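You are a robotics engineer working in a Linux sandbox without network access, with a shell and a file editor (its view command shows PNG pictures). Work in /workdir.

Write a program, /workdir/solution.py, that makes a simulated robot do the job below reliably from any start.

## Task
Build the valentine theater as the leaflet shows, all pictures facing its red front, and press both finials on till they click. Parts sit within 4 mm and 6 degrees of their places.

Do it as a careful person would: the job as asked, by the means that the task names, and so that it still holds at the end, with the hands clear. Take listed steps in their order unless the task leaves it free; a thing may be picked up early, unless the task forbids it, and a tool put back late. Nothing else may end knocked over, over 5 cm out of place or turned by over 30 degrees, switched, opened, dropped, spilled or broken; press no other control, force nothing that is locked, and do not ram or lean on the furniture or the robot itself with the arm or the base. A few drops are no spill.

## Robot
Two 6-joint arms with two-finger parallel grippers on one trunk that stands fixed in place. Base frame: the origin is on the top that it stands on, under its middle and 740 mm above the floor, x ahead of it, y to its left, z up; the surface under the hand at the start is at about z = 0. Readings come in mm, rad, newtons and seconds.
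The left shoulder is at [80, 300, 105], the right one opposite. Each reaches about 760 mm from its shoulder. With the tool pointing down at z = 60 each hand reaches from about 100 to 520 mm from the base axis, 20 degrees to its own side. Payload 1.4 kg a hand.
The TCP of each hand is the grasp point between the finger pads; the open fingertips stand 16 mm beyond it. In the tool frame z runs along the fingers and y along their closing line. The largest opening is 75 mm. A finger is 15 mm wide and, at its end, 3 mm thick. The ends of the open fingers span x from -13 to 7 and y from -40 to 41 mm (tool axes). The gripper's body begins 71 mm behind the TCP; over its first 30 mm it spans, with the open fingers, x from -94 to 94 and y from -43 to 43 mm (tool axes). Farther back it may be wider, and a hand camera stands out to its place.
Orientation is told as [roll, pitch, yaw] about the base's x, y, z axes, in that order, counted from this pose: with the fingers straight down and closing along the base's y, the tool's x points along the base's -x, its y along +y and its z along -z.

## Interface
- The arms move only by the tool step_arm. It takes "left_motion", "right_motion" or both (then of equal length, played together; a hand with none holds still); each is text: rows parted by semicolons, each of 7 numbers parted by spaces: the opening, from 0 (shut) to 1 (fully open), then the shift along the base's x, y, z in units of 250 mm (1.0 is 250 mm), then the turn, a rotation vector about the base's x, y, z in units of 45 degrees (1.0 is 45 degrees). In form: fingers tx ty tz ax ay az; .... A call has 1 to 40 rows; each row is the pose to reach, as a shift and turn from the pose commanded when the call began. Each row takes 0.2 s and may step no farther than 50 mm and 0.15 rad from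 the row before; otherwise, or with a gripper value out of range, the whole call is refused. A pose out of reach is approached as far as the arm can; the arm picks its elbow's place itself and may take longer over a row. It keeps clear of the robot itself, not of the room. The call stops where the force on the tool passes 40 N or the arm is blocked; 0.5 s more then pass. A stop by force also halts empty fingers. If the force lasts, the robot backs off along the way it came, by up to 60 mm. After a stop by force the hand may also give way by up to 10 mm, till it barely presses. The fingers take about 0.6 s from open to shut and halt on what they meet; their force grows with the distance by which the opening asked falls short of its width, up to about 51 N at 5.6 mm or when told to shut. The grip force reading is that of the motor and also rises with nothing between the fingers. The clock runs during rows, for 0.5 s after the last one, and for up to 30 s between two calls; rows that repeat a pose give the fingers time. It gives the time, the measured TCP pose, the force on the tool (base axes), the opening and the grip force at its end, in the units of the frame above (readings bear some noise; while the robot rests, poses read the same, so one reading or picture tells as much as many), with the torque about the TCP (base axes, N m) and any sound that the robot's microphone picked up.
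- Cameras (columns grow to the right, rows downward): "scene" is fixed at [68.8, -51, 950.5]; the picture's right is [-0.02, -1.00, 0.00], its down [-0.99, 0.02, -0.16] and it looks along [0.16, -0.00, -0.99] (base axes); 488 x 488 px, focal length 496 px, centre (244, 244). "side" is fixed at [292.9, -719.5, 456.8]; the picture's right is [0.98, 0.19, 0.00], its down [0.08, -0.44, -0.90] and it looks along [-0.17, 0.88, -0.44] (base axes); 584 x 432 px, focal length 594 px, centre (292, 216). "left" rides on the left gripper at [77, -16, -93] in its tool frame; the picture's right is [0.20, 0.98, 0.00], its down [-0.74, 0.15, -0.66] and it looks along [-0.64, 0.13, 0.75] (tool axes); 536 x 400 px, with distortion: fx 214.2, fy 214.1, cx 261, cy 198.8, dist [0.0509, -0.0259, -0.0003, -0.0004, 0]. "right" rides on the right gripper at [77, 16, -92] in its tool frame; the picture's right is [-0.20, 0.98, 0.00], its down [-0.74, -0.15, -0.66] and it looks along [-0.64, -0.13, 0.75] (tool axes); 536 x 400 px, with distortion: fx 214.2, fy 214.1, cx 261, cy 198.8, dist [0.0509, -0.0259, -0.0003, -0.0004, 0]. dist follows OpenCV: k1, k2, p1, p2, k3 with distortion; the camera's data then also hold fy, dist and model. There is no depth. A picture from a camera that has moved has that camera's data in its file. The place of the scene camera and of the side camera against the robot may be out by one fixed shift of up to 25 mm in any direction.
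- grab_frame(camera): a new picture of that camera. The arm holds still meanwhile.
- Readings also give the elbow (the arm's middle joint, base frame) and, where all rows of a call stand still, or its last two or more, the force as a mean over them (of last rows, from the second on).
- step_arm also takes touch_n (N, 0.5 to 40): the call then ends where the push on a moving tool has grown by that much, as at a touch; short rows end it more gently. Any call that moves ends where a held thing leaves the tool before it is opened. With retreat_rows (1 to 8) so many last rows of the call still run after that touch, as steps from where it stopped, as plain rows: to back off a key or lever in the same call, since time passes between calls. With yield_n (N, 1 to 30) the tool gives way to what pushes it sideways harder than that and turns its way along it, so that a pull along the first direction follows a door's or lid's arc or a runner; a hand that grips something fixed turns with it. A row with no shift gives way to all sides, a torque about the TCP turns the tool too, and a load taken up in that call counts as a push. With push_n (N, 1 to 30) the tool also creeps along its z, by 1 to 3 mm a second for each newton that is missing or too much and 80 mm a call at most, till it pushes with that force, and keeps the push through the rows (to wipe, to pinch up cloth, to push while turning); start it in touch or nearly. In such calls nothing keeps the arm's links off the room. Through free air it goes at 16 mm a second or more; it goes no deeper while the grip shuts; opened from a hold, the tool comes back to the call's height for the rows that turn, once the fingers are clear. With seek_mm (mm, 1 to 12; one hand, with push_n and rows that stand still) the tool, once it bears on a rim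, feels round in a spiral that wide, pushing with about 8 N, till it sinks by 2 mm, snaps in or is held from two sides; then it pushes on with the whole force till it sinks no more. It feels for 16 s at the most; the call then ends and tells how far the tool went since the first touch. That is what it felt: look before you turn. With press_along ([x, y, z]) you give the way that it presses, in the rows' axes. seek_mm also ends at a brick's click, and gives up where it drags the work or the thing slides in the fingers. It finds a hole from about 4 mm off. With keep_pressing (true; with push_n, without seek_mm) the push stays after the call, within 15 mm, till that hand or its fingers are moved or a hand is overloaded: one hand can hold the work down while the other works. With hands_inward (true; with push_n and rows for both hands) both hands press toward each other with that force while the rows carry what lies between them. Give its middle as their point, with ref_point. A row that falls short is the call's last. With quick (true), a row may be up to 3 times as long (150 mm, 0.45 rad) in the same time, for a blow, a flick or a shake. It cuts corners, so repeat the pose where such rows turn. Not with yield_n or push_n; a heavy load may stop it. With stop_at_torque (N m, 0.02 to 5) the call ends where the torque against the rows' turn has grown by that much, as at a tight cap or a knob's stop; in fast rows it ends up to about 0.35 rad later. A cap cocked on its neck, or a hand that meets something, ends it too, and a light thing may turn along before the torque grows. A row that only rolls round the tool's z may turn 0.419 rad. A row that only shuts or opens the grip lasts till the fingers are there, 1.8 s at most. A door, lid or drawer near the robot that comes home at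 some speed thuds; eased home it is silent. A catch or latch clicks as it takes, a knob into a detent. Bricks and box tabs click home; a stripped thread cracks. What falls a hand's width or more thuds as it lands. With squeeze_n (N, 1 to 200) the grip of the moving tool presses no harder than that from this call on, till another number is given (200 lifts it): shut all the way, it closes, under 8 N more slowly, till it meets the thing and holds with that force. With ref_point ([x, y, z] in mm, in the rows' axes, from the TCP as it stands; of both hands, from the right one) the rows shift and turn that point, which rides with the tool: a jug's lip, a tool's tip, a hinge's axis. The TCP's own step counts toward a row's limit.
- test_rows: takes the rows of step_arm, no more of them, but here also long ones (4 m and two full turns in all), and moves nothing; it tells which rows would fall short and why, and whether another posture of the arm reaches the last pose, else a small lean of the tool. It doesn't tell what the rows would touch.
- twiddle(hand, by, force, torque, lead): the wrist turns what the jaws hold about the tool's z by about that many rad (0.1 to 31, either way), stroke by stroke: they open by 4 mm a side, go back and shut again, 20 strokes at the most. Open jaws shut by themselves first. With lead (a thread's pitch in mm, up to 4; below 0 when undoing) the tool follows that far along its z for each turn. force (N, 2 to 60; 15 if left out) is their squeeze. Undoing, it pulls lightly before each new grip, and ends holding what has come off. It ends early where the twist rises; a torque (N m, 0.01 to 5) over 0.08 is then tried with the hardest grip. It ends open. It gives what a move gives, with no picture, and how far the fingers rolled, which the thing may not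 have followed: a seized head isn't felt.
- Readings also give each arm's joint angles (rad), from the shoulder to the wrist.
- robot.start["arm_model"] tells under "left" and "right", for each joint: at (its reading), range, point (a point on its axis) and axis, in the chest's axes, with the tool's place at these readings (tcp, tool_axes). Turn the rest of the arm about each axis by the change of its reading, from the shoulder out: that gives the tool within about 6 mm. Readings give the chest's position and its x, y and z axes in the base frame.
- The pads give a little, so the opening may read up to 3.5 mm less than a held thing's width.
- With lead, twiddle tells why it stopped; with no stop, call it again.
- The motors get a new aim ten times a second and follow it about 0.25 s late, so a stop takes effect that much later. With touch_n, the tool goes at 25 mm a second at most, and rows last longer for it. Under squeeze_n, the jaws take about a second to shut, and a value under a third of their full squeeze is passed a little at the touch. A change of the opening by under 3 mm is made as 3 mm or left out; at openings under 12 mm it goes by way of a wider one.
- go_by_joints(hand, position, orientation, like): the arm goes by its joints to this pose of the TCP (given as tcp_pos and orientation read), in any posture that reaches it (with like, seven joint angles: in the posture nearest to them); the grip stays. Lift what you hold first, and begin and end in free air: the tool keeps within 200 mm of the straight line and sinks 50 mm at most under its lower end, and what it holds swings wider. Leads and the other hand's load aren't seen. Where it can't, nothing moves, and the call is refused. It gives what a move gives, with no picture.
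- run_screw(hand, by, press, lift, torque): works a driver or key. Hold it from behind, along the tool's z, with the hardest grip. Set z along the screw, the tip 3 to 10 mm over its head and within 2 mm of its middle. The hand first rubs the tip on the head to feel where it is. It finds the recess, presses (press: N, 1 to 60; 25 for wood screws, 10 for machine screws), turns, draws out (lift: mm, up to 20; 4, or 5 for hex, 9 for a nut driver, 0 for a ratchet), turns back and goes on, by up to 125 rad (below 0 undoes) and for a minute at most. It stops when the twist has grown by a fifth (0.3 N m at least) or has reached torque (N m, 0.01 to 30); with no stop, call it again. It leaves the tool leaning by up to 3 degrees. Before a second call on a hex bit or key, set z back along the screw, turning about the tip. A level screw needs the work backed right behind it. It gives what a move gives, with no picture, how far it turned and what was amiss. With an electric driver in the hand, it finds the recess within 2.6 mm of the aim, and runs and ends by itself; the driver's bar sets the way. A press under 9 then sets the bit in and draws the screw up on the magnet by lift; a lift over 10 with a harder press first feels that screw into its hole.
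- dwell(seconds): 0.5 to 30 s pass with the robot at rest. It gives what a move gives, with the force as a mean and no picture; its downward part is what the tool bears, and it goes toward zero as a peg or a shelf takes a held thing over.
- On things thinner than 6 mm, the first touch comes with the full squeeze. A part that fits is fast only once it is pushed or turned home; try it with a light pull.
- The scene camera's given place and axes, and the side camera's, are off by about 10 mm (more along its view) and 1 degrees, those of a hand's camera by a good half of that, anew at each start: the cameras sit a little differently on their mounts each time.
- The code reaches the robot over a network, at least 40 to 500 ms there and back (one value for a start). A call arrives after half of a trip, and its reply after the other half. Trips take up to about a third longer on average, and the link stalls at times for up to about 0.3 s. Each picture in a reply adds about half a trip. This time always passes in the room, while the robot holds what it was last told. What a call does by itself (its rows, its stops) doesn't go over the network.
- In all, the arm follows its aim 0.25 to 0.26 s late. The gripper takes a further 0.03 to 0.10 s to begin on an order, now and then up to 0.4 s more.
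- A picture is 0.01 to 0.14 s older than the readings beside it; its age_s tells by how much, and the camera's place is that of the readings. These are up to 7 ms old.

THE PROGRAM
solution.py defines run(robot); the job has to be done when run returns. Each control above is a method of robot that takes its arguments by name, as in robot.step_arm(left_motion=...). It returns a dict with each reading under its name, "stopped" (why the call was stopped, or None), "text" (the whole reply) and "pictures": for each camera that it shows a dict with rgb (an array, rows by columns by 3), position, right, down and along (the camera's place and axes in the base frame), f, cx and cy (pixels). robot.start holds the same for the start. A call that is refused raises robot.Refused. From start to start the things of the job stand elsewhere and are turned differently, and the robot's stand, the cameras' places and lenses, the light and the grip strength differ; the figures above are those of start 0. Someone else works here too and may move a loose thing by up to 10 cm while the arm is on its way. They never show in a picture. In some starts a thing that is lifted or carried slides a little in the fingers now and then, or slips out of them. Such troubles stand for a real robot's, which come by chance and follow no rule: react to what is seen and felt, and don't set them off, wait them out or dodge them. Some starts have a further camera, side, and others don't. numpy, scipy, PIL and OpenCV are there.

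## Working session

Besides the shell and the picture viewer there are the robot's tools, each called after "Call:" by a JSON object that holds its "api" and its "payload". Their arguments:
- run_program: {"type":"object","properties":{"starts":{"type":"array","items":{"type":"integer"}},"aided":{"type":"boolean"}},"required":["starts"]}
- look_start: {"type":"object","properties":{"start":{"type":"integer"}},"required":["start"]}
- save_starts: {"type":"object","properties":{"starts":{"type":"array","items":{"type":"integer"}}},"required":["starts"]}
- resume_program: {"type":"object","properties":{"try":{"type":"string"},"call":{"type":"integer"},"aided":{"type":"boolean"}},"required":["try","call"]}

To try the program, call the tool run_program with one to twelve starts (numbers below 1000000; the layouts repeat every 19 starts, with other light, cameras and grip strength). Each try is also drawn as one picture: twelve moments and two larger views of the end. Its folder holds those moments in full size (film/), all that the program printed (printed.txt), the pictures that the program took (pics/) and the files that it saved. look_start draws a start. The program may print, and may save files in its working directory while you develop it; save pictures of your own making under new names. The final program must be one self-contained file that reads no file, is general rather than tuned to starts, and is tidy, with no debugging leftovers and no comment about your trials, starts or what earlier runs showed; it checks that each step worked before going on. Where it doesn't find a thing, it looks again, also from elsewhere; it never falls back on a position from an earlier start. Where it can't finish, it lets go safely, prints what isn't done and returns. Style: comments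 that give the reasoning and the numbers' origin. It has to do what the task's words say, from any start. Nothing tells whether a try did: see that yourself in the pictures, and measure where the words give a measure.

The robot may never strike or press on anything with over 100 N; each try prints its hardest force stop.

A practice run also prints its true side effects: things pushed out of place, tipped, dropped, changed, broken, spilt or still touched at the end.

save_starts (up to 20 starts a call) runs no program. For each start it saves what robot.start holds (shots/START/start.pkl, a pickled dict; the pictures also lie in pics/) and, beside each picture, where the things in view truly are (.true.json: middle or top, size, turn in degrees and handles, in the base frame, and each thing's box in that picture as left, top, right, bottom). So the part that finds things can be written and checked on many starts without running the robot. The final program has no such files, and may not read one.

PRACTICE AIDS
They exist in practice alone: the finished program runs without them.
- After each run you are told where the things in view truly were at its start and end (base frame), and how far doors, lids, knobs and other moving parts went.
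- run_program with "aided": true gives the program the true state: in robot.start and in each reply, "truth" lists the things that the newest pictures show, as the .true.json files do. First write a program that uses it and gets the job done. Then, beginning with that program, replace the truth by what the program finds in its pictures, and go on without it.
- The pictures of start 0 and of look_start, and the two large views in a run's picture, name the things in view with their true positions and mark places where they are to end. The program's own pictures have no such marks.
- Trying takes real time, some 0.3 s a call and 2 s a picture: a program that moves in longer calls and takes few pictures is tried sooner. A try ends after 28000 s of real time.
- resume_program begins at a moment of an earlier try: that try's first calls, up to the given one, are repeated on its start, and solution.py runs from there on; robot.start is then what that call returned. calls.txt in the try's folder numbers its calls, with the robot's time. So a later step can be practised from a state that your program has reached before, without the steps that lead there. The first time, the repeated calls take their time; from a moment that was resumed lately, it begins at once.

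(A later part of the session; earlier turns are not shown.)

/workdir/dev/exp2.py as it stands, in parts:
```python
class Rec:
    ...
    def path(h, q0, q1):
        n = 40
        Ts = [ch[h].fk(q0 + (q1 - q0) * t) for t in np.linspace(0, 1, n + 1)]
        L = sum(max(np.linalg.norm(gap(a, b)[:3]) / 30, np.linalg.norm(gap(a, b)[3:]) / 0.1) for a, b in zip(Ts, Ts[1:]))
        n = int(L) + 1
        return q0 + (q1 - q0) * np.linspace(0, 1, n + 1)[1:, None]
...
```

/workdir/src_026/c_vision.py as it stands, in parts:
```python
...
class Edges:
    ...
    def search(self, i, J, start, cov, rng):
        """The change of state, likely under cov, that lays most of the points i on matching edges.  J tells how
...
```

```bash
cd /workdir; cat src/e_belief.py; cat dev/slides.py; cat dev/pics.py dev/map.py
```

```text
# ---------------------------------------------------------------- what is known, and how well

SLACK = spread(0.6, 0.13)  # what the model of an arm's errors leaves unexplained in a new posture


class Belief:
    """A Kalman filter.  Each entry has six degrees of freedom, and is a pose or a list of six numbers:
    a thing's or a fixed camera's pose (a held part's in the tool frame), and for each hand its base, the
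    offsets of its joints, its camera's mount and its slack (a twist of the tool)."""

    def __init__(self):
        self.value, self.span, self.cov = {}, {}, np.zeros((0, 0))
        self.holder = {}  # part -> the hand that it rides with
        self.angles, self.opening, self.play = {}, {}, dict(left=0.0, right=0.0)
        self.rng = np.random.default_rng(0)

    def set(self, name, value, cov):
        """Starts an entry afresh, unrelated to the others."""
        if name not in self.span:
            self.span[name] = slice(len(self.cov), len(self.cov) + 6)
            self.cov = np.pad(self.cov, (0, 6))
        s = self.span[name]
        self.value[name] = np.array(value, float)
        self.cov[s, :] = self.cov[:, s] = 0
        self.cov[s, s] = cov

    def loosen(self, names, cov):
        """These things may have moved as one, by a twist with this spread: a held part about the pads, others
        about the first one's origin."""
        pivot = PADS if names[0] in self.holder else self.value[names[0]][:3, 3]
        G = np.zeros((len(self.cov), 6))
        for name in names:
            G[self.span[name]] = carry(self.value[name][:3, 3] - pivot)
        self.cov = self.cov + G @ cov @ G.T

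    def strain(self, hand):
        """A push bends the arm beyond its motors, which the readings don't show."""
        self.cov[self.span[hand + ' slack'], self.span[hand + ' slack']] += SLACK

    def changed(self, values, change):
        return {name: (nudge if v.ndim == 2 else np.add)(v, change[self.span[name]]) for name, v in values.items()}

    def read_arm(self, hand, angles, opening):
        """Takes a hand's new readings.  Its slack is kept over a short way and forgotten over a long one."""
        step = angles - self.angles.get(hand, angles)
        self.angles[hand], self.opening[hand] = angles, opening
        self.play[hand] = float(np.clip(self.play[hand] - 0.5 * step[0], -0.0013, 0.0013))  # the first joint's backlash
        if hand + ' slack' in self.span:
            kept, s = math.exp(-norm(step) / 0.35), self.span[hand + ' slack']
            self.value[hand + ' slack'] *= kept
            self.cov[s, :] *= kept
            self.cov[:, s] *= kept
            self.cov[s, s] += (1 - kept ** 2) * SLACK

    def error(self, hand, angles):
        """By how much the true angles exceed the read ones."""
        sag = Links(self.value[hand + ' base'], angles).sag()
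        return self.value[hand + ' joints'] + sag + np.eye(6)[0] * self.play[hand]

    def links(self, hand):
        return Links(self.value[hand + ' base'], self.angles[hand] + self.error(hand, self.angles[hand]))

    def tool(self, hand):
        return nudge(self.links(hand).tool(), self.value[hand + ' slack'])

    def angles_for(self, hand, T):
        """The angles that the motors read when the tool truly is at T."""
        q = solve(self.value[hand + ' base'], T)
        return q - self.error(hand, q - self.value[hand + ' joints'])

    def rider(self, name):
        """The hand that a part or a camera rides with, if any."""
        return self.holder.get(name) or next((hand for hand in SIDE if name == hand + ' camera'), None)

    def pose(self, name):
        hand = self.rider(name)
        return self.tool(hand) @ self.value[name] if hand else self.value[name]

    def tool_rows(self, hand):
        """How the state twists the tool."""
        rows, links = np.zeros((6, len(self.cov))), self.links(hand)
        rows[:, self.span[hand + ' base']] = carry(links.tcp - self.value[hand + ' base'][:3, 3])
        rows[:, self.span[hand + ' joints']] = links.jacobian()
        rows[:, self.span[hand + ' slack']] = np.eye(6)
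        return rows

    def rows(self, name):
        """How the state twists a thing or a camera."""
        rows, hand = np.zeros((6, len(self.cov))), self.rider(name)
        R = self.tool(hand)[:3, :3] if hand else np.eye(3)
        rows[:, self.span[name]] = both(R)
        return rows + carry(R @ self.value[name][:3, 3]) @ self.tool_rows(hand) if hand else rows

    def doubt(self, name):
        rows = self.rows(name)
        return rows @ self.cov @ rows.T

    def put(self, part, T, cov):
        """The part now stands by itself at T."""
        self.holder.pop(part, None)
        self.set(part, T, cov)

    def sunk(self, part, held, mm):
        """How a part sits in the fingers after sliding straight down from the pose held."""
        return shift(*-mm * self.tool(self.holder[part])[2, :3]) @ held

    def forget(self, part):
        self.holder.pop(part, None)
        self.value.pop(part, None)

    def things(self):
        return [name for name in SHAPES if name in self.value]

    def bodies(self, camera):
        """All that this camera may see: name -> (solids, pose)."""
        bodies = {name: (SHAPES[name].solids, self.pose(name)) for name in self.things()}
        for hand in SIDE:
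            if hand + ' base' in self.value:
                links, tool = self.links(hand), self.tool(hand)
                for side in (-1, 1):
                    bodies[f'{hand} finger {side}'] = (FINGERS[side], tool @ shift(0, side * self.opening[hand] / 2, 0))
                bodies[hand + ' palm'] = (PALM if camera == hand + ' camera' else PALM + STALK, tool)
                for link, start in (('upper', links.shoulder), ('fore', links.elbow), ('last', links.wrist)):
                    bodies[f'{hand} {link}'] = (LINK_SOLIDS[link], pose(getattr(links, link), start))
        return bodies

    def edges(self, view, names):
        """The named things' edges in a view, and how the state moves each of their points."""
        view.T = self.pose(view.name)
        bodies = self.bodies(view.name)
        E = Edges(view, bodies, names)
        J = -E.moves(view.T[:3, 3]) @ self.rows(view.name)
        for name in set(E.body):
            if name in self.span:
                moves = E.moves(bodies[name][1][:3, 3])[E.body == name] @ self.rows(name)
            else:  # a finger
                hand = name.split()[0]
                moves = E.moves(self.tool(hand)[:3, 3])[E.body == name] @ self.tool_rows(hand)
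            J[E.body == name] += moves
        # A point is good to 0.45 px; the points of one edge share 0.2 px and 0.12 mm of bias besides.
        E.weight = 1 / (0.45 ** 2 + np.bincount(E.line)[E.line] * (0.2 ** 2 + (0.12 * view.f[0] / E.z) ** 2))
        return E, J

    @staticmethod
    def refine(sets, change, mean, cov, widths):
        """Gauss-Newton from change on, under the prior (mean, cov).  sets: edges, their rows, the points to use."""
        for width in widths:
            H, pull = np.zeros(cov.shape), np.zeros(len(cov))
            for E, J, used in sets:
                offset, merit = E.pick(J @ change, width)
                weighted = J.T * (merit * E.weight * used)
                H, pull = H + weighted @ J, pull + weighted @ (offset - J @ mean)
            after = np.linalg.solve(np.eye(len(cov)) + cov @ H, cov)
            change = mean + after @ pull
        return change, (after + after.T) / 2

    def catch(self, views, names, unsure):
        """A first, wide-reaching fit: in each view the camera by the things that are known well, then the
        unsure things by themselves.  Gives the change of state and leaves the filter as it was."""
        before, cov, total = self.value, self.cov, np.zeros(len(self.cov))
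        for view in views:
            E, J = self.edges(view, names)
            doubt = np.sqrt(((J @ cov) * J).sum(1))
            if len(doubt) < 8 or np.percentile(doubt, 98) < 1.0:
                continue
            E.match(np.clip(3 * np.percentile(doubt, 98), 5, 45))
            change = np.zeros(len(cov))
            for used in (~np.isin(E.body, unsure), np.isin(E.body, unsure)):
                i = np.flatnonzero(used)
                if len(i) < 8:
                    continue
                guess = change
                if np.percentile(((J[i] @ cov) * J[i]).sum(1), 90) > 1:
                    guess = change + E.search(i, J[i], J[i] @ change, cov, self.rng)
                guess, after = self.refine([(E, J, used)], guess, change, cov, (1.5, 1.0))
                if E.pick(J @ guess, 1.5)[1][i].mean() > 0.3:
                    change, cov = guess, 0.97 * after + 0.03 * cov * (np.abs(J @ guess).max() > 8)
            total += change
            self.value = self.changed(before, total)
        self.value = before
        return total

    def see(self, views, unsure=(), names=None):
        """Learns from pictures that were taken with nothing moving.  Gives, for each thing and each camera, how
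        well its edges were met (0 to 1; a right fit has over 0.5) and how many points told so."""
        names = names or self.things()
        before, total = self.value, self.catch(views, names, unsure)
        for _ in range(4):
            self.value = self.changed(before, total)
            sets = [(E, J) for E, J in (self.edges(view, names) for view in views) if len(J)]
            for E, J in sets:
                E.match(3)
            change, cov = self.refine([(E, J, 1) for E, J in sets], 0 * total, -total, self.cov, (1.6, 1.2, 0.9, 0.8))
            total = total + change
            if all(np.percentile(np.abs(J @ change), 97) < 0.8 for E, J in sets):
                break
        self.value, self.cov = self.changed(before, total), cov
        merits = {name: [] for name in [*names, *[view.name for view in views]]}
        for E, J in sets:
            merit = E.pick(J @ change, 1.0)[1]
            merits[E.view.name] += list(merit)
            for name in set(E.body):
                merits[name] += list(merit[E.body == name])
        return {name: (float(np.mean(m)) if m else 0.0, len(m)) for name, m in merits.items()}


exec(open('/workdir/dev/lib.py').read())
KEY=dict(wall='wall',roof='roof',cat='cat',heart='heart',finial='finial',blue='blue',yellow='yellow',green='green',pink='pink',curtain='red scen')
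MID=dict(wall=70,roof=10.3,cat=37.3,heart=29.2,finial=17.2)
for run in sys.argv[1:]:
    D=load(run); print('==',run)
    t={x['name']:x for x in D['start']['truth']['things']} if isinstance(D['start']['truth'],dict) else {x['name']:x for x in D['start']['truth']}
    B=inv(pose(rz(t['theater board']['yaw']+90),t['theater board']['centre'][:2]+[0]))
    last={}
    for i,s in enumerate(D['states']):
        nxt=D['states'][i+1] if i+1<len(D['states']) else None
        if not s['before']['holder'] or (nxt and nxt['n']==s['n']): continue
        b=Belief(); b.__dict__.update(copy.deepcopy(nxt['before'] if 0 else s['before']))
        first=[x for x in D['states'] if x['n']==s['n']][0]; b.value=dict(first['after'])
        if nxt and nxt['before']['holder']==s['before']['holder']: 
            for p in b.holder: b.value[p]=nxt['before']['value'][p]
        part=list(b.holder)[0]; k=part.split('_')[0]
        tr=D['log'][s['n']-1][2].get('truth') or []
        tr=tr['things'] if isinstance(tr,dict) else tr
        c=apply(b.pose(part),(0,0,MID.get(k,54)))
        cand=[apply(B,x['centre']) for x in tr if KEY[k] in x['name']]
        if not cand: continue
        p=min(cand,key=lambda p:norm(p-c)); rel=p[2]-b.tool(b.holder[part])[2,3]
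        key=(part,); 
        if last.get('part')!=part or s['n']-last['n']>60: last=dict(part=part,rel=rel,n=s['n'])
        if norm(p-c)>2.2 or abs(rel-last['rel'])>2: print(s['n'],part,'err',c-p,'slid since last %.1f'%(rel-last['rel']))
        last.update(rel=rel,n=s['n'])
import sys,glob,cv2,numpy as np,os
run,cols,scale=sys.argv[1],int(sys.argv[2]),float(sys.argv[3])
d=glob.glob(f'/workdir/runs/{run}*')[0]; ims=[]
for k in sys.argv[4:]:
    for f in sorted(glob.glob(f'{d}/pics/{int(k):03d}_*.png')):
        im=cv2.imread(f)
        if 'left' in f or 'right' in f: im=im[::-1,::-1].copy()
        h=400; im=cv2.resize(im,(int(im.shape[1]*h/im.shape[0]),h)); c=np.zeros((400,540,3),np.uint8); c[:,:im.shape[1]]=im[:,:540]
        c=cv2.resize(c,None,fx=scale,fy=scale,interpolation=cv2.INTER_AREA if scale<1 else cv2.INTER_CUBIC)
        cv2.putText(c,os.path.basename(f)[:-4],(5,18),0,0.6,(0,255,255),2); ims.append(c)
while len(ims)%cols: ims.append(ims[0]*0)
cv2.imwrite('/workdir/tmp/a.png',np.vstack([np.hstack(ims[i:i+cols]) for i in range(0,len(ims),cols)]))
import sys,glob,os
d=glob.glob(f'/workdir/runs/{sys.argv[1]}*')[0]; a,b=int(sys.argv[2]),int(sys.argv[3])
pics=sorted((os.path.basename(f)[:-4] for f in glob.glob(d+'/pics/*.png')),key=lambda s:int(s.split('_')[0])); pics=[p for p in pics if int(p.split('_')[0])>0]
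it=iter(pics)
for l in open(d+'/calls.txt'):
    w=l.split(); p=next(it,'') if 'grab_frame' in l else ''
    if a<=int(w[0])<=b: print(l.strip()[:100],p)
```

```bash
cd /workdir; python3 dev/map.py 026_start132 50 80 | grep grab; python3 dev/map.py 026_start127 45 80 | grep grab; ls runs/026_start132/pics | head -40 | tr '\n' ' '; head -20 runs/026_start132/printed.txt | cut -c1-200
```

```text
53 149.6 s grab_frame 071_left
54 150.0 s grab_frame 072_right
57 165.5 s grab_frame 076_scene
59 175.4 s grab_frame 079_right
63 179.8 s grab_frame 083_right
67 185.8 s grab_frame 088_right
70 202.9 s grab_frame 092_left
71 203.3 s grab_frame 093_right
75 216.1 s grab_frame 098_left
76 216.5 s grab_frame 099_right
78 228.5 s grab_frame 102_left
79 228.8 s grab_frame 103_right
45 125.1 s grab_frame 059_right
56 139.9 s grab_frame 072_left
57 140.2 s grab_frame 073_right
60 156.1 s grab_frame 077_scene
62 165.5 s grab_frame 080_right
71 174.0 s grab_frame 089_right
000_left.json 000_left.png 000_right.json 000_right.png 000_scene.json 000_scene.png 000_side.json 000_side.png 005_left.json 005_left.png 009_left.json 009_left.png 012_left.json 012_left.png 015_left.json 015_left.png 021_right.json 021_right.png 024_right.json 024_right.png 027_right.json 027_right.png 030_right.json 030_right.png 033_scene.json 033_scene.png 036_left.json 036_left.png 040_left.json 040_left.png 046_left.json 046_left.png 051_left.json 051_left.png 052_right.json 052_right.png 059_left.json 059_left.png 060_right.json 060_right.png Setback: the wall_b doesn't go into its place.
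Setback: the wall_b doesn't go into its place.
Setback: the wall_b doesn't go into its place.
Setback: the wall_b doesn't go into its place.
Setback: the wall_b doesn't go into its place.
Setback: the wall_b doesn't go into its place.
Setback: the wall_b doesn't go into its place.
Setback: the wall_b doesn't go into its place.
Setback: the wall_b doesn't go into its place.
Setback: the wall_b doesn't go into its place.
Setback: the wall_b doesn't go into its place.
Setback: the wall_b doesn't go into its place.
Setback: the wall_b doesn't go into its place.
Setback: the wall_b doesn't go into its place.
Setback: the wall_b doesn't go into its place.
Setback: the wall_b doesn't go into its place.
Setback: the wall_b doesn't go into its place.
Setback: the wall_b doesn't go into its place.
Setback: the wall_b doesn't go into its place.
Setback: the wall_b doesn't go into its place.
```

```bash
cd /workdir; python3 dev/pics.py 026_start132 3 1.0 79 83 88 92 93 76; cp tmp/a.png tmp/b.png;  python3 dev/pics.py 026_start127 3 1.0 72 73 77 80 89
```

```text
(no output)
```

View /workdir/tmp/b.png

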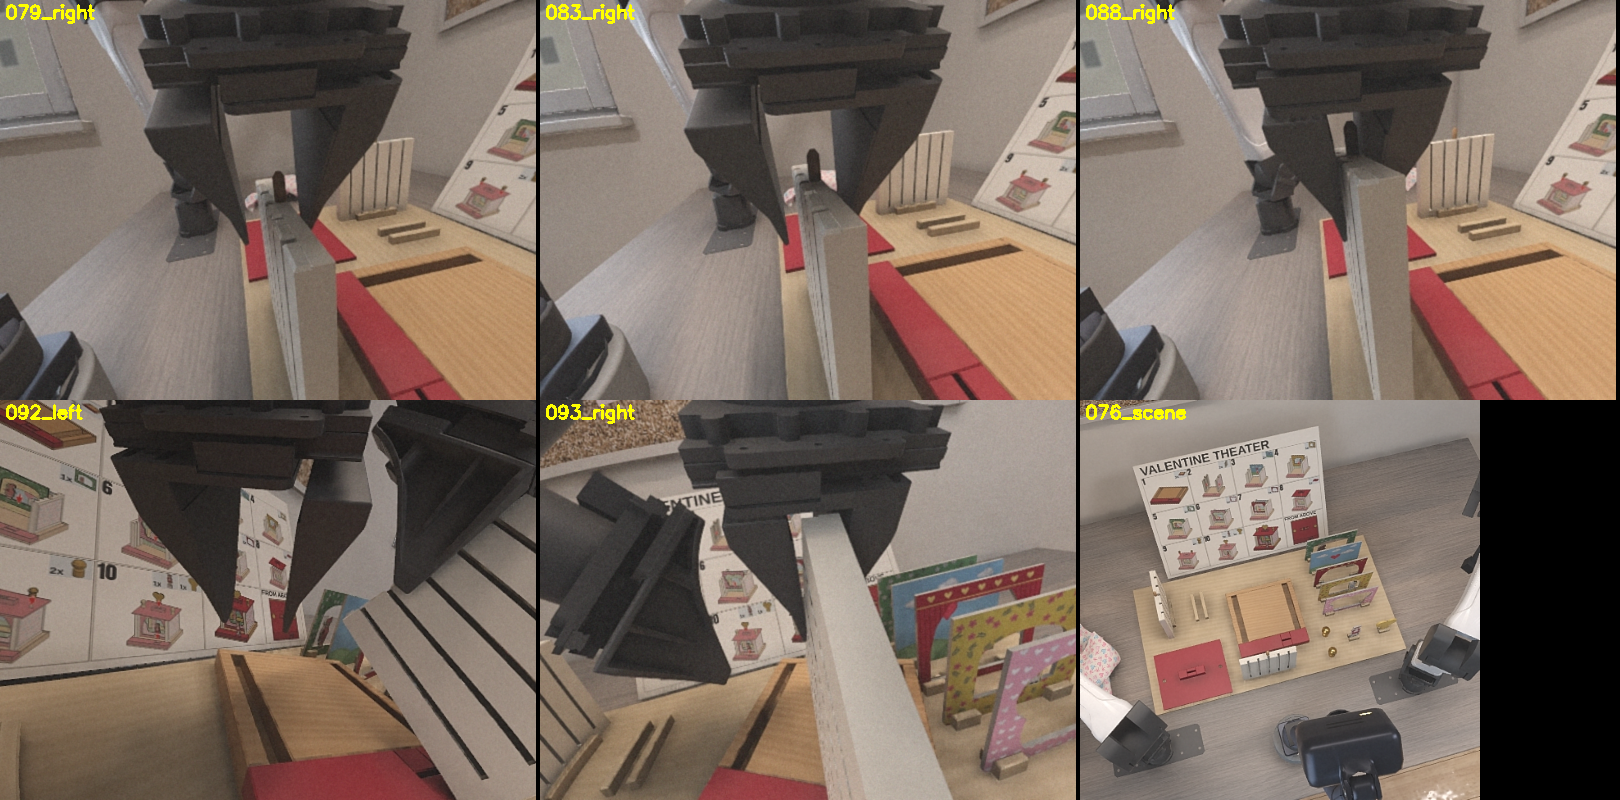

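View /workdir/tmp/a.png

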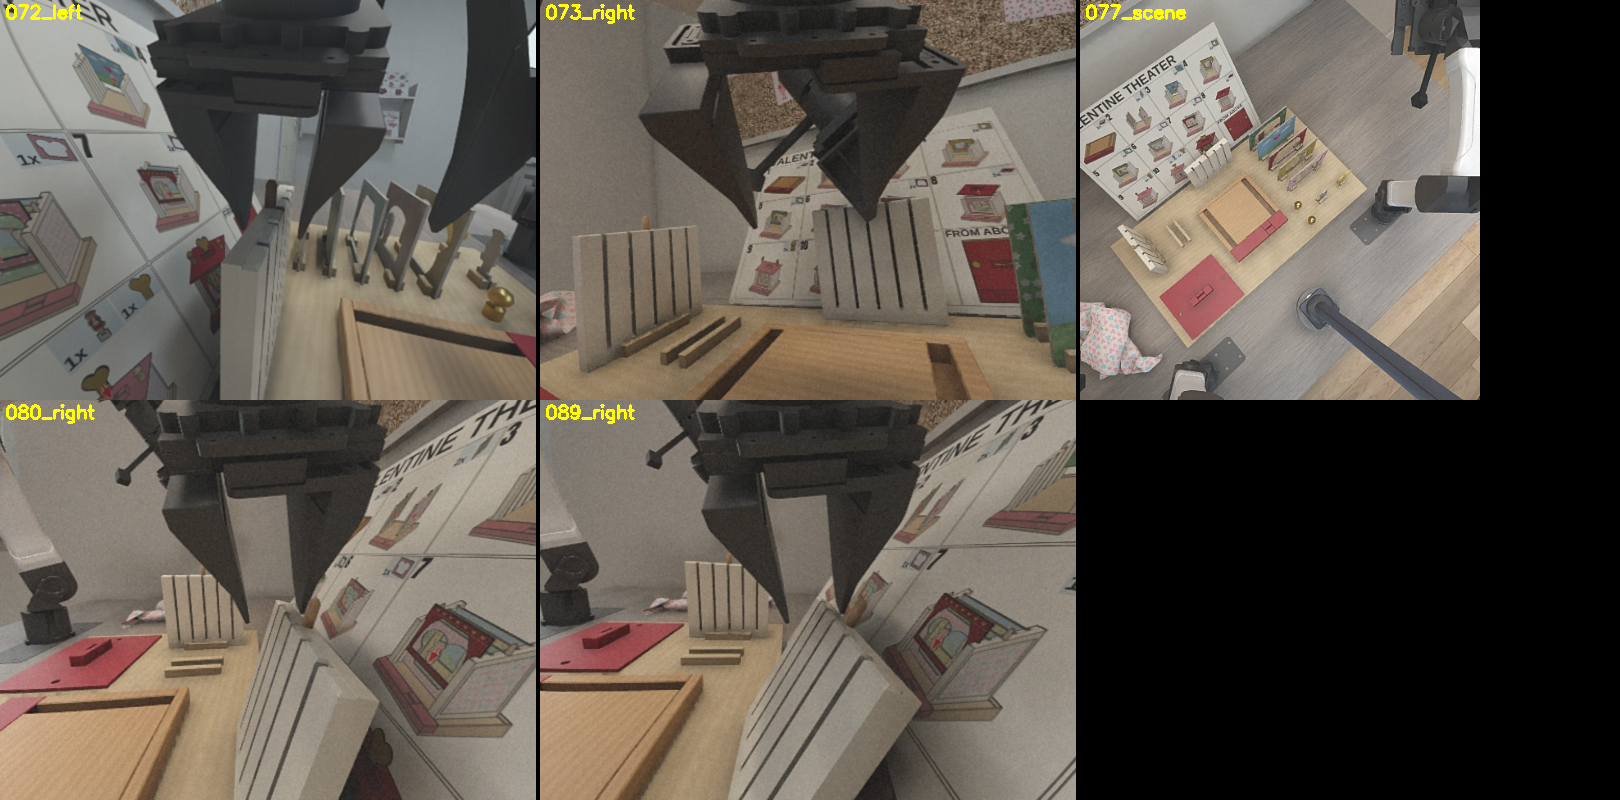

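```bash
cd /workdir; export OMP_NUM_THREADS=1; grep -n "WALL_TOP\|PEG\|SLOT_FLOOR\|STAGE_TOP\|ROOF_TOP\|BOARD_TOP *=" src/b_model.py | head; sed -n 98,110p src/b_model.py
for r in 017 019 020 021 023; do grep -h "PLAN wall" runs/${r}_*/said.txt; done | awk '{print $3,$4,$7,$8,$9,($12=="None")?"direct":"rest"}' | sort | uniq -c | sort -k2,2 -k1nr | head -40
cat > dev/fits.py <<'E'
import sys,glob,re,collections,numpy as np
S=collections.defaultdict(list)
for r in sys.argv[1:]:
  for f in sorted(glob.glob(f'/workdir/runs/{r}*/said.txt')):
    part=None
    for l in open(f):
        w=l.split()
        if len(w)<3: continue
        if w[1]=='PLAN': part=w[2].split('_')[0]
        if w[1] in('check','lifted','approach','left'):
            m=re.search(r'\[ *([\d.]+) +([\d.]+) *\]',l[l.index(']')+1:])
            if m: S[part,w[1]].append((float(m[1]),float(m[2]),f.split('/')[-2][:12]+w[0]))
for k in sorted(S):
    a=np.array([x[:2] for x in S[k]]); print(k,len(a),np.percentile(a[:,0],(0,1,5,50)).round(2),'pts',np.percentile(a[:,1],(1,50)).round(), [x[2] for x in sorted(S[k]) if x[0]<0.3][:4])
E
python3 dev/fits.py 017 019 020 021 023 | cut -c1-200
```

```text
63:BOARD_TOP, SLOT_FLOOR, STAGE_TOP, WALL_TOP, ROOF_TOP = 6.0, 12.0, 26.0, 134.3, 138.8
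64:MIDDLE, WALL_Y, PEG_Y, GROOVE_STEP = 10.1, 63.5, 66.1, 22.0  # of the built theater
72:    z, y0, y1, x0, x1 = (SLOT_FLOOR, 25.2), 56.64, 70.36, -51.9, 72.1
73:    return Shape([box((-86, 82), (-82, 82), (BOARD_TOP, SLOT_FLOOR), 'stage'),
74:                  box((-72, x1), (-y1, y1), (BOARD_TOP, SLOT_FLOOR + 0.05), 'slot', edges=False),
83:                 ((-86, 82), (-82, 82), (BOARD_TOP, STAGE_TOP)))


def wall_shape():
    cuts = [-61.9] + [k * GROOVE_STEP + s * 1.68 for k in range(-2, 3) for s in (-1, 1)] + [61.9]
    ribs = [box(cuts[2 * k:2 * k + 2], (-6.44, -0.8), (15, 122.3), 'wall',
                xn='groove' if k > 0 else 'wall', xp='groove' if k < 5 else 'wall') for k in range(6)]
    return Shape(ribs + [box((-61.9, 61.9), (-0.8, 6.72), (0, 122.3), 'wall', yp='hearts', yn='groove'),
                         box((-61.9, 61.9), (-6.44, -0.8), (0, 15), 'wall', zp='groove'),
                         lathe([(3.55, 122.3), (3.55, 136.5), (2.8, 138.8), (1.2, 140)], 'peg', y=2.6)],
                 ((-62, 62), (-6.5, 6.5), (0, 122)), ((-3.5, 3.5), (-1, 6), (122, 140)))


def roof_shape():
     20 wall_a left at(0, 0, 98) rest
     19 wall_a left at(0, 0, 84) rest
     17 wall_a right at(0, 0, 84) direct
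     16 wall_a right at(0, 0, 98) direct
      9 wall_a left at(0, 0, 106) rest
      9 wall_a right at(0, 0, 106) direct
      8 wall_a right at(0, 0, 98) rest
      5 wall_a left at(0, 0, 84) direct
      4 wall_a left at(0, 0, 106) direct
      4 wall_a left at(0, 0, 98) direct
      3 wall_a right at(0, 0, 106) rest
      2 wall_a left at(-20, 0, 98) direct
      2 wall_a right at(20, 0, 84) direct
      1 wall_a right at(-20, 0, 98) direct
      1 wall_a right at(0, 0, 84) rest
     24 wall_b left at(0, 0, 84) direct
     23 wall_b left at(0, 0, 98) direct
     12 wall_b left at(0, 0, 106) direct
('blue', 'approach') 120 [0.26 0.27 0.32 0.41] pts [37. 88.] ['023_start117[158]', '023_start120[162]', '023_start116[167]']
('blue', 'check') 124 [0.33 0.33 0.38 0.49] pts [ 76. 187.] []
('blue', 'left') 60 [0.13 0.16 0.19 0.34] pts [33. 56.] ['021_start106[217]', '021_start105[206]', '020_start82[217]', '020_start77[218]']
('blue', 'lifted') 63 [0.31 0.32 0.37 0.44] pts [ 34. 102.] []
('cat', 'approach') 146 [0.38 0.39 0.45 0.61] pts [ 59. 110.] []
('cat', 'check') 162 [0.32 0.35 0.4  0.59] pts [106. 175.] []
('cat', 'left') 73 [0.24 0.28 0.34 0.58] pts [132. 171.] ['021_start101[682]', '023_start114[688]']
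('cat', 'lifted') 76 [0.45 0.45 0.47 0.55] pts [ 60. 120.] []
('curtain', 'approach') 118 [0.43 0.43 0.46 0.53] pts [77. 86.] []
('curtain', 'check') 120 [0.49 0.49 0.56 0.65] pts [157. 198.] []
('curtain', 'left') 60 [0.43 0.44 0.5  0.62] pts [34. 75.] []
('curtain', 'lifted') 60 [0.48 0.5  0.53 0.6 ] pts [ 91. 100.] []
('finial', 'approach') 277 [0.   0.07 0.24 0.59] pts [23. 38.] ['020_start79[544]', '023_start112[505]', '019_start72[724]', '019_start72[732]']
('finial', 'check') 304 [0.22 0.26 0.29 0.52] pts [31. 51.] ['020_start79[572]', '021_start103[791]', '017_start48[708]', '023_start114[571]']
('finial', 'left') 135 [0.15 0.2  0.27 0.47] pts [33. 62.] ['017_start48[735]', '023_start119[603]', '023_start114[583]', '023_start112[541]']
('finial', 'lifted') 141 [0.19 0.2  0.3  0.54] pts [14. 30.] ['021_start103[947]', '021_start103[945]', '021_start103[813]', '021_start103[686]']
('green', 'approach') 144 [0.02 0.03 0.1  0.4 ] pts [12. 78.] ['017_start48[463]', '017_start61[407]', '017_start48[344]', '017_start55[535]']
('green', 'check') 150 [0.25 0.27 0.31 0.47] pts [ 83. 194.] ['023_start114[287]', '023_start114[295]', '020_start78[302]', '023_start115[294]']
('green', 'left') 81 [0.24 0.28 0.32 0.51] pts [31. 65.] ['023_start120[344]', '021_start100[312]', '023_start118[327]']
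('green', 'lifted') 87 [0.14 0.15 0.17 0.36] pts [ 32. 100.] ['017_start55[597]', '017_start55[539]', '017_start55[347]', '017_start55[408]']
('heart', 'approach') 122 [0.13 0.16 0.24 0.32] pts [37. 48.] ['023_start116[667]', '023_start116[672]', '020_start78[709]', '023_start114[789]']
('heart', 'check') 124 [0.34 0.37 0.42 0.53] pts [63. 79.] []
('heart', 'left') 61 [0.21 0.25 0.35 0.45] pts [72. 86.] ['020_start78[704]', '023_start116[708]']
('heart', 'lifted') 61 [0.37 0.39 0.42 0.51] pts [27. 35.] []
('pink', 'approach') 118 [0.09 0.15 0.3  0.35] pts [47. 59.] ['019_start72[555]', '017_start63[343]', '017_start63[346]', '020_start72[340]']
('pink', 'check') 130 [0.34 0.36 0.4  0.52] pts [141. 187.] []
('pink', 'left') 59 [0.37 0.4  0.42 0.52] pts [28. 75.] []
('pink', 'lifted') 63 [0.2  0.31 0.41 0.5 ] pts [53. 59.] ['017_start63[351]']
('roof', 'approach') 127 [0.01 0.11 0.56 0.68] pts [127. 181.] ['017_start60[459]', '017_start63[467]']
('roof', 'check') 120 [0.42 0.42 0.44 0.52] pts [290. 386.] []
('roof', 'left') 59 [0.56 0.57 0.59 0.67] pts [229. 278.] []
('roof', 'lifted') 64 [0.33 0.34 0.44 0.52] pts [160. 246.] []
('wall', 'approach') 358 [0.02 0.16 0.24 0.47] pts [ 71. 136.] ['020_start76[70]', '020_start76[67]', '019_start71[23]', '023_start118[23]']
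('wall', 'check') 360 [0.14 0.28 0.39 0.66] pts [146. 381.] ['020_start76[40]', '020_start76[50]', '020_start76[46]', '019_start65[49]']
('wall', 'left') 178 [0.27 0.33 0.38 0.64] pts [162. 346.] ['019_start65[61]']
('wall', 'lifted') 179 [0.18 0.2  0.25 0.49] pts [ 68. 150.] ['020_start76[74]', '019_start68[31]', '017_start60[121]', '023_start113[69]']
('yellow', 'approach') 138 [0.04 0.04 0.04 0.32] pts [66. 87.] ['019_start72[347]', '019_start72[387]', '019_start72[325]', '019_start72[367]']
('yellow', 'check') 120 [0.32 0.34 0.38 0.47] pts [ 73. 196.] []
('yellow', 'left') 59 [0.18 0.23 0.29 0.46] pts [37. 69.] ['020_start79[268]', '021_start108[275]', '017_start56[273]', '023_start113[272]']
('yellow', 'lifted') 60 [0.17 0.19 0.21 0.31] pts [ 94. 106.] ['021_start111[225]', '020_start79[220]', '019_start73[222]', '019_start72[439]']
```

```bash
cd /workdir; export OMP_NUM_THREADS=1; cat src/d_arm.py | head -90; grep -h "PLAN wall_a" runs/023_*/said.txt | cut -c1-150
```

```text
# ---------------------------------------------------------------- an arm's geometry
# From robot.start["arm_model"].  Angles are counted as on the right arm, the fifth from its middle.

UPPER_ARM, FOREARM, CROOK, WRIST, TOOL = 264.0, 252.24, 0.2402, 73.9, np.array([43.9, 0.0, 166.5])
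# The elbow is kept from straightening, where the robot's own solver gives up.
LIMITS = np.array([(-2.4, 2.4), (-1.2, 2.05), (0.48, 2.9), (-1.535, 1.535), (-1.535, 1.535), (-2.059, 2.059)])
# How far each joint gives (rad for each N m): in its motor, as found by pressing, and unread beyond its motor,
# as fitted to camera poses.
SERVO, FLEX = np.array([3, 3, 3, 70, 65, 70]) / 1000, np.array([0, 0.7, 1, 4.5, 12.5, 0]) / 1000
SIDE = dict(left=1, right=-1)
OTHER = dict(left='right', right='left')
FIRST_JOINT = {hand: shift(60, 300 * side, 105) for hand, side in SIDE.items()}  # in the robot's base frame


def spin(axis, angles):
    R = np.zeros(np.shape(angles) + (3, 3))
    i, j = (axis + 1) % 3, (axis + 2) % 3
    R[..., axis, axis] = 1
    R[..., i, i] = R[..., j, j] = np.cos(angles)
    R[..., j, i], R[..., i, j] = np.sin(angles), -np.sin(angles)
    return R


class Links:
    """The places of an arm's joints for the angles q (one set, or a row of them); base is its first joint's pose."""

    def __init__(self, base, q):
        self.swing = base[:3, :3] @ spin(2, q[..., 0])
        self.upper = self.swing @ spin(1, q[..., 1])
        self.fore = self.swing @ spin(1, q[..., 1] + q[..., 2] - CROOK)
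        self.last = self.swing @ spin(1, q[..., 1] + q[..., 2] + q[..., 3])
        self.R = self.last @ spin(0, q[..., 4]) @ spin(2, q[..., 5])
        self.shoulder = base[:3, 3] + 20 * self.swing[..., 0]
        self.elbow = self.shoulder + UPPER_ARM * self.upper[..., 2]
        self.wrist = self.elbow + FOREARM * self.fore[..., 2]
        self.knuckle = self.wrist + WRIST * self.last[..., 2]
        self.tcp = self.knuckle + self.R @ TOOL
        self.pivots = (base[:3, 3], self.shoulder, self.elbow, self.wrist, self.knuckle, self.knuckle)
        self.axes = (base[:3, 2], *[self.swing[..., 1]] * 3, self.last[..., 0], self.R[..., 2])

    def tool(self):
        return pose(self.R, self.tcp)

    def jacobian(self):
        return np.r_[np.cross(self.axes, self.tcp - np.array(self.pivots)).T, np.array(self.axes).T]

    def sag(self):
        """How far each joint gives under the arm's weight, beyond what its motor reads (rad)."""
        kilos = np.array([1.3, 1.2, 0.45, 0.4, 0.7])
        middles = np.array([(self.shoulder + self.elbow) / 2, 0.45 * self.elbow + 0.55 * self.wrist,
                            (self.wrist + self.knuckle) / 2,
                            self.knuckle + 15 * self.R[:, 2], self.knuckle + 75 * self.R[:, 2]])
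        levers = [kilos[k:] @ (middles[k:] - self.pivots[k + 1]) for k in range(5)]
        torques = 0.00981 * (np.cross(levers, (0, 0, -1)) * self.axes[1:]).sum(1)
        return np.r_[0, torques] * FLEX


def solve(base, T):
    """The joint angles that put the tool at T.  Out of reach, the elbow comes out straight, beyond its limit."""
    T = inv(base) @ T
    x, y, z = T[:3, 3] - T[:3, :3] @ TOOL
    swing = math.atan2(y, x)
    R = spin(2, -swing) @ T[:3, :3]
    pitch = (math.atan2(R[0, 2], R[2, 2]) + math.pi / 2) % (2 * math.pi) - math.pi / 2
    out, up = math.hypot(x, y) - 20 - WRIST * math.sin(pitch), z - WRIST * math.cos(pitch)
    bend = math.acos(min(1, max(-1, (out ** 2 + up ** 2 - UPPER_ARM ** 2 - FOREARM ** 2) / (2 * UPPER_ARM * FOREARM))))
    lean = math.atan2(out, up) - math.atan2(FOREARM * math.sin(bend), UPPER_ARM + FOREARM * math.cos(bend))
    return np.array([swing, lean, bend + CROOK, pitch - lean - bend - CROOK,
                     math.asin(min(1, max(-1, -R[1, 2]))), math.atan2(R[1, 0], R[1, 1])])


def leeway(q):
    """The least distance of any joint from its limits (rad)."""
    return float(np.minimum(q - LIMITS[:, 0], LIMITS[:, 1] - q).min())


LINK_BOXES = dict(upper=((-45, 45), (-45, 45), (-60, UPPER_ARM + 45)), fore=((-75, 35), (-42, 42), (-40, FOREARM + 40)),
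                  last=((-85, 36), (-36, 36), (-36, WRIST + 36)))
# Boxes round an arm's foot, from its first joint, and 20 mm round the robot's thin trunk, in the base frame.
ARM_FOOT, TRUNK = ((-65, 65), (-65, 65), (-105, 50)), ((-250, 38), (-40, 40), (0, 900))
LINK_SOLIDS = {link: [box(*ranges, None)] for link, ranges in LINK_BOXES.items()}
[21] PLAN wall_a left hd0 t30 at(0, 0, 84) 0 False (array([-126.1,   39.4]), -88) (3.38, 5)
[58] PLAN wall_a right hd180 t30 at(0, 0, 84) 0 False None 3.38
[22] PLAN wall_a right hd0 t50 at(0, 0, 98) 0 False (array([128.25,  53.99]), 92) (3.12, 2)
[59] PLAN wall_a left hd180 t40 at(0, 0, 84) 0 False None 3.34
[21] PLAN wall_a left hd0 t30 at(0, 0, 84) 0 False (array([109.98,  52.68]), -80) (3.38, 1)
[54] PLAN wall_a right hd180 t40 at(0, 0, 84) 0 False None 3.38
[22] PLAN wall_a left hd0 t30 at(0, 0, 84) 0 False (array([-115.2 ,   65.52]), -84) (3.38, 3)
[56] PLAN wall_a right hd180 t30 at(0, 0, 84) 0 False None 3.38
[21] PLAN wall_a left hd0 t30 at(0, 0, 84) 0 False (array([-123.44,   -2.06]), 105) (3.04, 64)
[58] PLAN wall_a left hd180 t10 at(0, 0, 84) 0 False None 3.02
[22] PLAN wall_a left hd0 t30 at(0, 0, 84) 0 False (array([107.64, -50.07]), -95) (3.38, 2)
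[57] PLAN wall_a right hd180 t30 at(0, 0, 84) 0 False None 3.38
[21] PLAN wall_a left hd0 t40 at(0, 0, 84) 0 False (array([107.64, -50.07]), -95) (3.17, 1)
[58] PLAN wall_a right hd180 t30 at(20, 0, 84) 0 False None 3.16
[23] PLAN wall_a left hd0 t30 at(0, 0, 84) 0 False (array([-119.23,   43.29]), -98) (np.float64(3.21), 11)
[61] PLAN wall_a right hd180 t40 at(0, 0, 84) 0 False None 3.38
[21] PLAN wall_a right hd0 t40 at(0, 0, 84) 0 False (array([-141.55,   12.24]), 88) (3.21, 1)
[59] PLAN wall_a left hd180 t40 at(0, 0, 84) 0 False None 3.2
[21] PLAN wall_a left hd0 t40 at(0, 0, 84) 0 False (array([106.75, -54.  ]), -89) (3.2, 11)
[59] PLAN wall_a right hd180 t30 at(0, 0, 84) 0 False None 3.18
[22] PLAN wall_a left hd0 t30 at(0, 0, 84) 0 False (array([-115.67,  -12.28]), -85) (3.38, 1)
[57] PLAN wall_a right hd180 t30 at(0, 0, 84) 0 False None 3.38
[22] PLAN wall_a left hd0 t30 at(0, 0, 84) 0 False (array([-126.49,   14.45]), -99) (3.38, 4)
[57] PLAN wall_a right hd180 t30 at(0, 0, 84) 0 False None 3.38
```

```bash
cd /workdir; for r in 015 016 017 019 020 021 023; do grep -c trouble runs/${r}_*/said.txt; done | awk -F: '$2>2' | tr '\n' ' '; echo; cat runs/026_start134/printed.txt | cut -c1-300; cat runs/026_start130/printed.txt | cut -c1-300; grep -v "step_arm$\|grab_frame$" runs/026_start134/calls.txt | cut -c1-300;  grep -v "step_arm$\|grab_frame$" runs/026_start130/calls.txt | cut -c1-300; for r in 015 016 017 019 020 021 023; do grep -H STOP runs/${r}_*/said.txt; done | cut -c1-220
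```

```text
runs/017_start48/said.txt:6 runs/017_start55/said.txt:10 runs/017_start61/said.txt:4 runs/017_start62/said.txt:3 runs/017_start64/said.txt:4 runs/019_start61/said.txt:4 runs/019_start72/said.txt:11 runs/020_start81/said.txt:12 runs/021_start102/said.txt:12 runs/021_start103/said.txt:6 runs/021_start107/said.txt:12 runs/021_start109/said.txt:3 runs/023_start114/said.txt:3 
Setback: the right hand was stopped: stopped in row 36 (right hand): the force on the tool passed its limit at 42 N (the readings are from after the stop); the commanded pose is now the measured one.
The theater is built.
Setback: the right hand was stopped: out of reach.
The theater is built.
runs/015_start27/said.txt:[508] STOP stopped stopped in row 14 (left hand): the force on the tool changed by as much as was asked; the commanded pose now lies on the row's line, as far along as the tool got
runs/015_start36/said.txt:[101] STOP left hand out of reach, approached as far as the arm can row 16 (row 16: the arm can't take that pose from this posture; short by 7.0 mm and 0.017 rad)
runs/017_start63/said.txt:[415] STOP left hand out of reach, approached as far as the arm can row 22 (row 22: the arm can't take that pose from this posture; short by 6.0 mm and 0.017 rad)
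runs/019_start67/said.txt:[269] STOP left hand out of reach, approached as far as the arm can row 18 (row 18: the arm can't take that pose from this posture; short by 24.0 mm and 0.105 rad)
runs/019_start68/said.txt:[104] STOP right hand out of reach, approached as far as the arm can row 17 (row 17: the arm can't take that pose from this posture; short by 9.0 mm and 0.017 rad)
runs/019_start70/said.txt:[214] STOP right hand out of reach, approached as far as the arm can row 17 (row 17: the arm can't take that pose from this posture; short by 15.0 mm and 0.052 rad)
runs/019_start70/said.txt:[227] STOP right hand out of reach, approached as far as the arm can row 26 (row 26: the arm can't take that pose from this posture; short by 26.0 mm and 0.07 rad)
runs/019_start72/said.txt:[296] STOP right hand out of reach, approached as far as the arm can row 22 (row 22: joint 4 at its end (1 is at the shoulder); short by 12.0 mm and 0.052 rad)
runs/020_start80/said.txt:[466] STOP stopped stopped in row 7 (right hand): the held thing left the tool; the commanded pose is now the measured one
runs/020_start81/said.txt:[485] STOP left hand out of reach, approached as far as the arm can row 9 (row 9: joint 4 at its end (1 is at the shoulder); short by 6.0 mm and 0.0 rad)
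runs/020_start88/said.txt:[68] STOP stopped stopped in row 17 (right hand): the held thing left the tool; the commanded pose is now the measured one
runs/021_start103/said.txt:[948] STOP stopped stopped in row 12 (left hand): the force on the tool changed by as much as was asked; the commanded pose now lies on the row's line, as far along as the tool got
runs/021_start107/said.txt:[526] STOP stopped stopped in row 17 (right hand): the held thing left the tool; the commanded pose is now the measured one
```

```bash
cd /workdir; python3 - <<'E'
import glob,os,re
for run in ('026_start134','026_start130'):
    L=[l.split() for l in open(f'runs/{run}/calls.txt')]
    # calls that lasted about 36 rows and are followed by a non-standard sequence
    print(run,len(L), os.listdir(f'runs/{run}/film'))
    scenes=[]
    pics=sorted((os.path.basename(f)[:-4] for f in glob.glob(f'runs/{run}/pics/*.png')),key=lambda s:int(s.split('_')[0])); pics=[p for p in pics if int(p.split('_')[0])>0]
    it=iter(pics); prev=0; out=''
    for w in L:
        t=float(w[1]); d=t-prev; prev=t
        if 'grab_frame' in w:
            p=next(it); out+=('\n%s:'%w[0] if 'scene' in p else '')+' '+p.split('_')[1][0].upper()
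        else: out+=' %d'%round(d) if d>3 else '.'
    print(out)
E
```

```text
026_start134 762 ['07_823s.png', '06_697s.png', '03_199s.png', '05_475s.png', '11_1515s.png', '01_69s.png', '00_0s.png', '04_306s.png', '02_120s.png', '09_1147s.png', '08_954s.png', '10_1337s.png']
 4 4 4 L 6 L 7 L 6 L 7 4 R 6 R 9 R 9 R 8
21: S 8 L...... L..... L 10 8 L R 7..... L R 7......... L R 10 6
63: S 10. 6
67: S 12 R... R...... R 8 8 L R 6... L R 6...................... L R 8 6
118: S 10 L..... L... L 5 9 L R 10.... L R 8. L R 7...................... L R 8 5
173: S 12. R.. R.... R 7 6 L R..... L R................................. L R 6 7
233: S 10 R..... R.... R 10. 8 L R..... L R................................. L R 8 7
296: S 10 R.. R.... R 6 7 L R....... L R 3................................ L R 8 L R 6 7
360: S 10 R... R... R 8 6 L R 3...... L R 3................................ L R 6 8
421: S 10 R... R.... R 6 6 L R 3..... L R............................... L R 6 9
480: S 7 L.. L..... 3 L 8 9 L R 4..... L R 4.................. L R 7 7
528: S 23 4 L 4 L 4..... L 6 8 L R...... L R......... L R 11. 6
567: S 11 R.... R... R 8 7 L R....... L R................ 4.. L R 6 9.
616: S 10 L. L... L 7 8 L R...... L R...................... 3.. L R 7 6
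666: S 10. L..... L.... L 5 7 L R 4.... L R 4.................. L R 9 5
715: S 10. L.. L..... L 7 6 L R...... L R................... L R 7 5
026_start130 754 ['06_548s.png', '02_106s.png', '07_696s.png', '09_963s.png', '10_1053s.png', '03_181s.png', '08_807s.png', '00_0s.png', '11_1201s.png', '01_58s.png', '04_275s.png', '05_363s.png']
 4 4 5 L 4 L 4 L 6 L 6 4 R 5 R 5 R 4 R 7
21: S 10 R.. R...... R 9 10 L R 8.... L R 7......... L R 9 8
59: S 10 L. L.... L 9 6 L R 8.... L R 6........................ L R 10 5
109: S 8 L. L.... L 6 8 L R 8.... L R 8...................... L R 7 4
157: S 12. R.. R..... R 6 8 L R...... L R................................ L R 7 6
218: S 10 R.. R..... R 6 9 L R 3...... L R 3................................ L R 8 6
280: S 9 R.... R.... R 5 8 L R...... L R................................ L R 6 6
341: S 9 R. R... R 7 10 L R 3..... L R................................. L R 6 6
399: S 9 R.. R.... R 8 8 L R...... L R................................ L R 6 6
458: S 11.. 9.
464: S 11. R..... R....... R 6 6 L R...... L R 3................. L R 5 6
516: S 10 R. R... R 8 6 L R...... L R........................ L R 6 6
565: S 10 L.... L..... L 6 5 L R...... L R........................ L R 7 4
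619: S 5 R. R... R. 10 L R 3..... L R 3............... L R 9 4
660: S 9 L... L... L 7 6 L R 4..... L R 4.................. L R 10 4
706: S 9 3 L.... L.... L 9. 5 L R...... L R.................. L R 7 4
```

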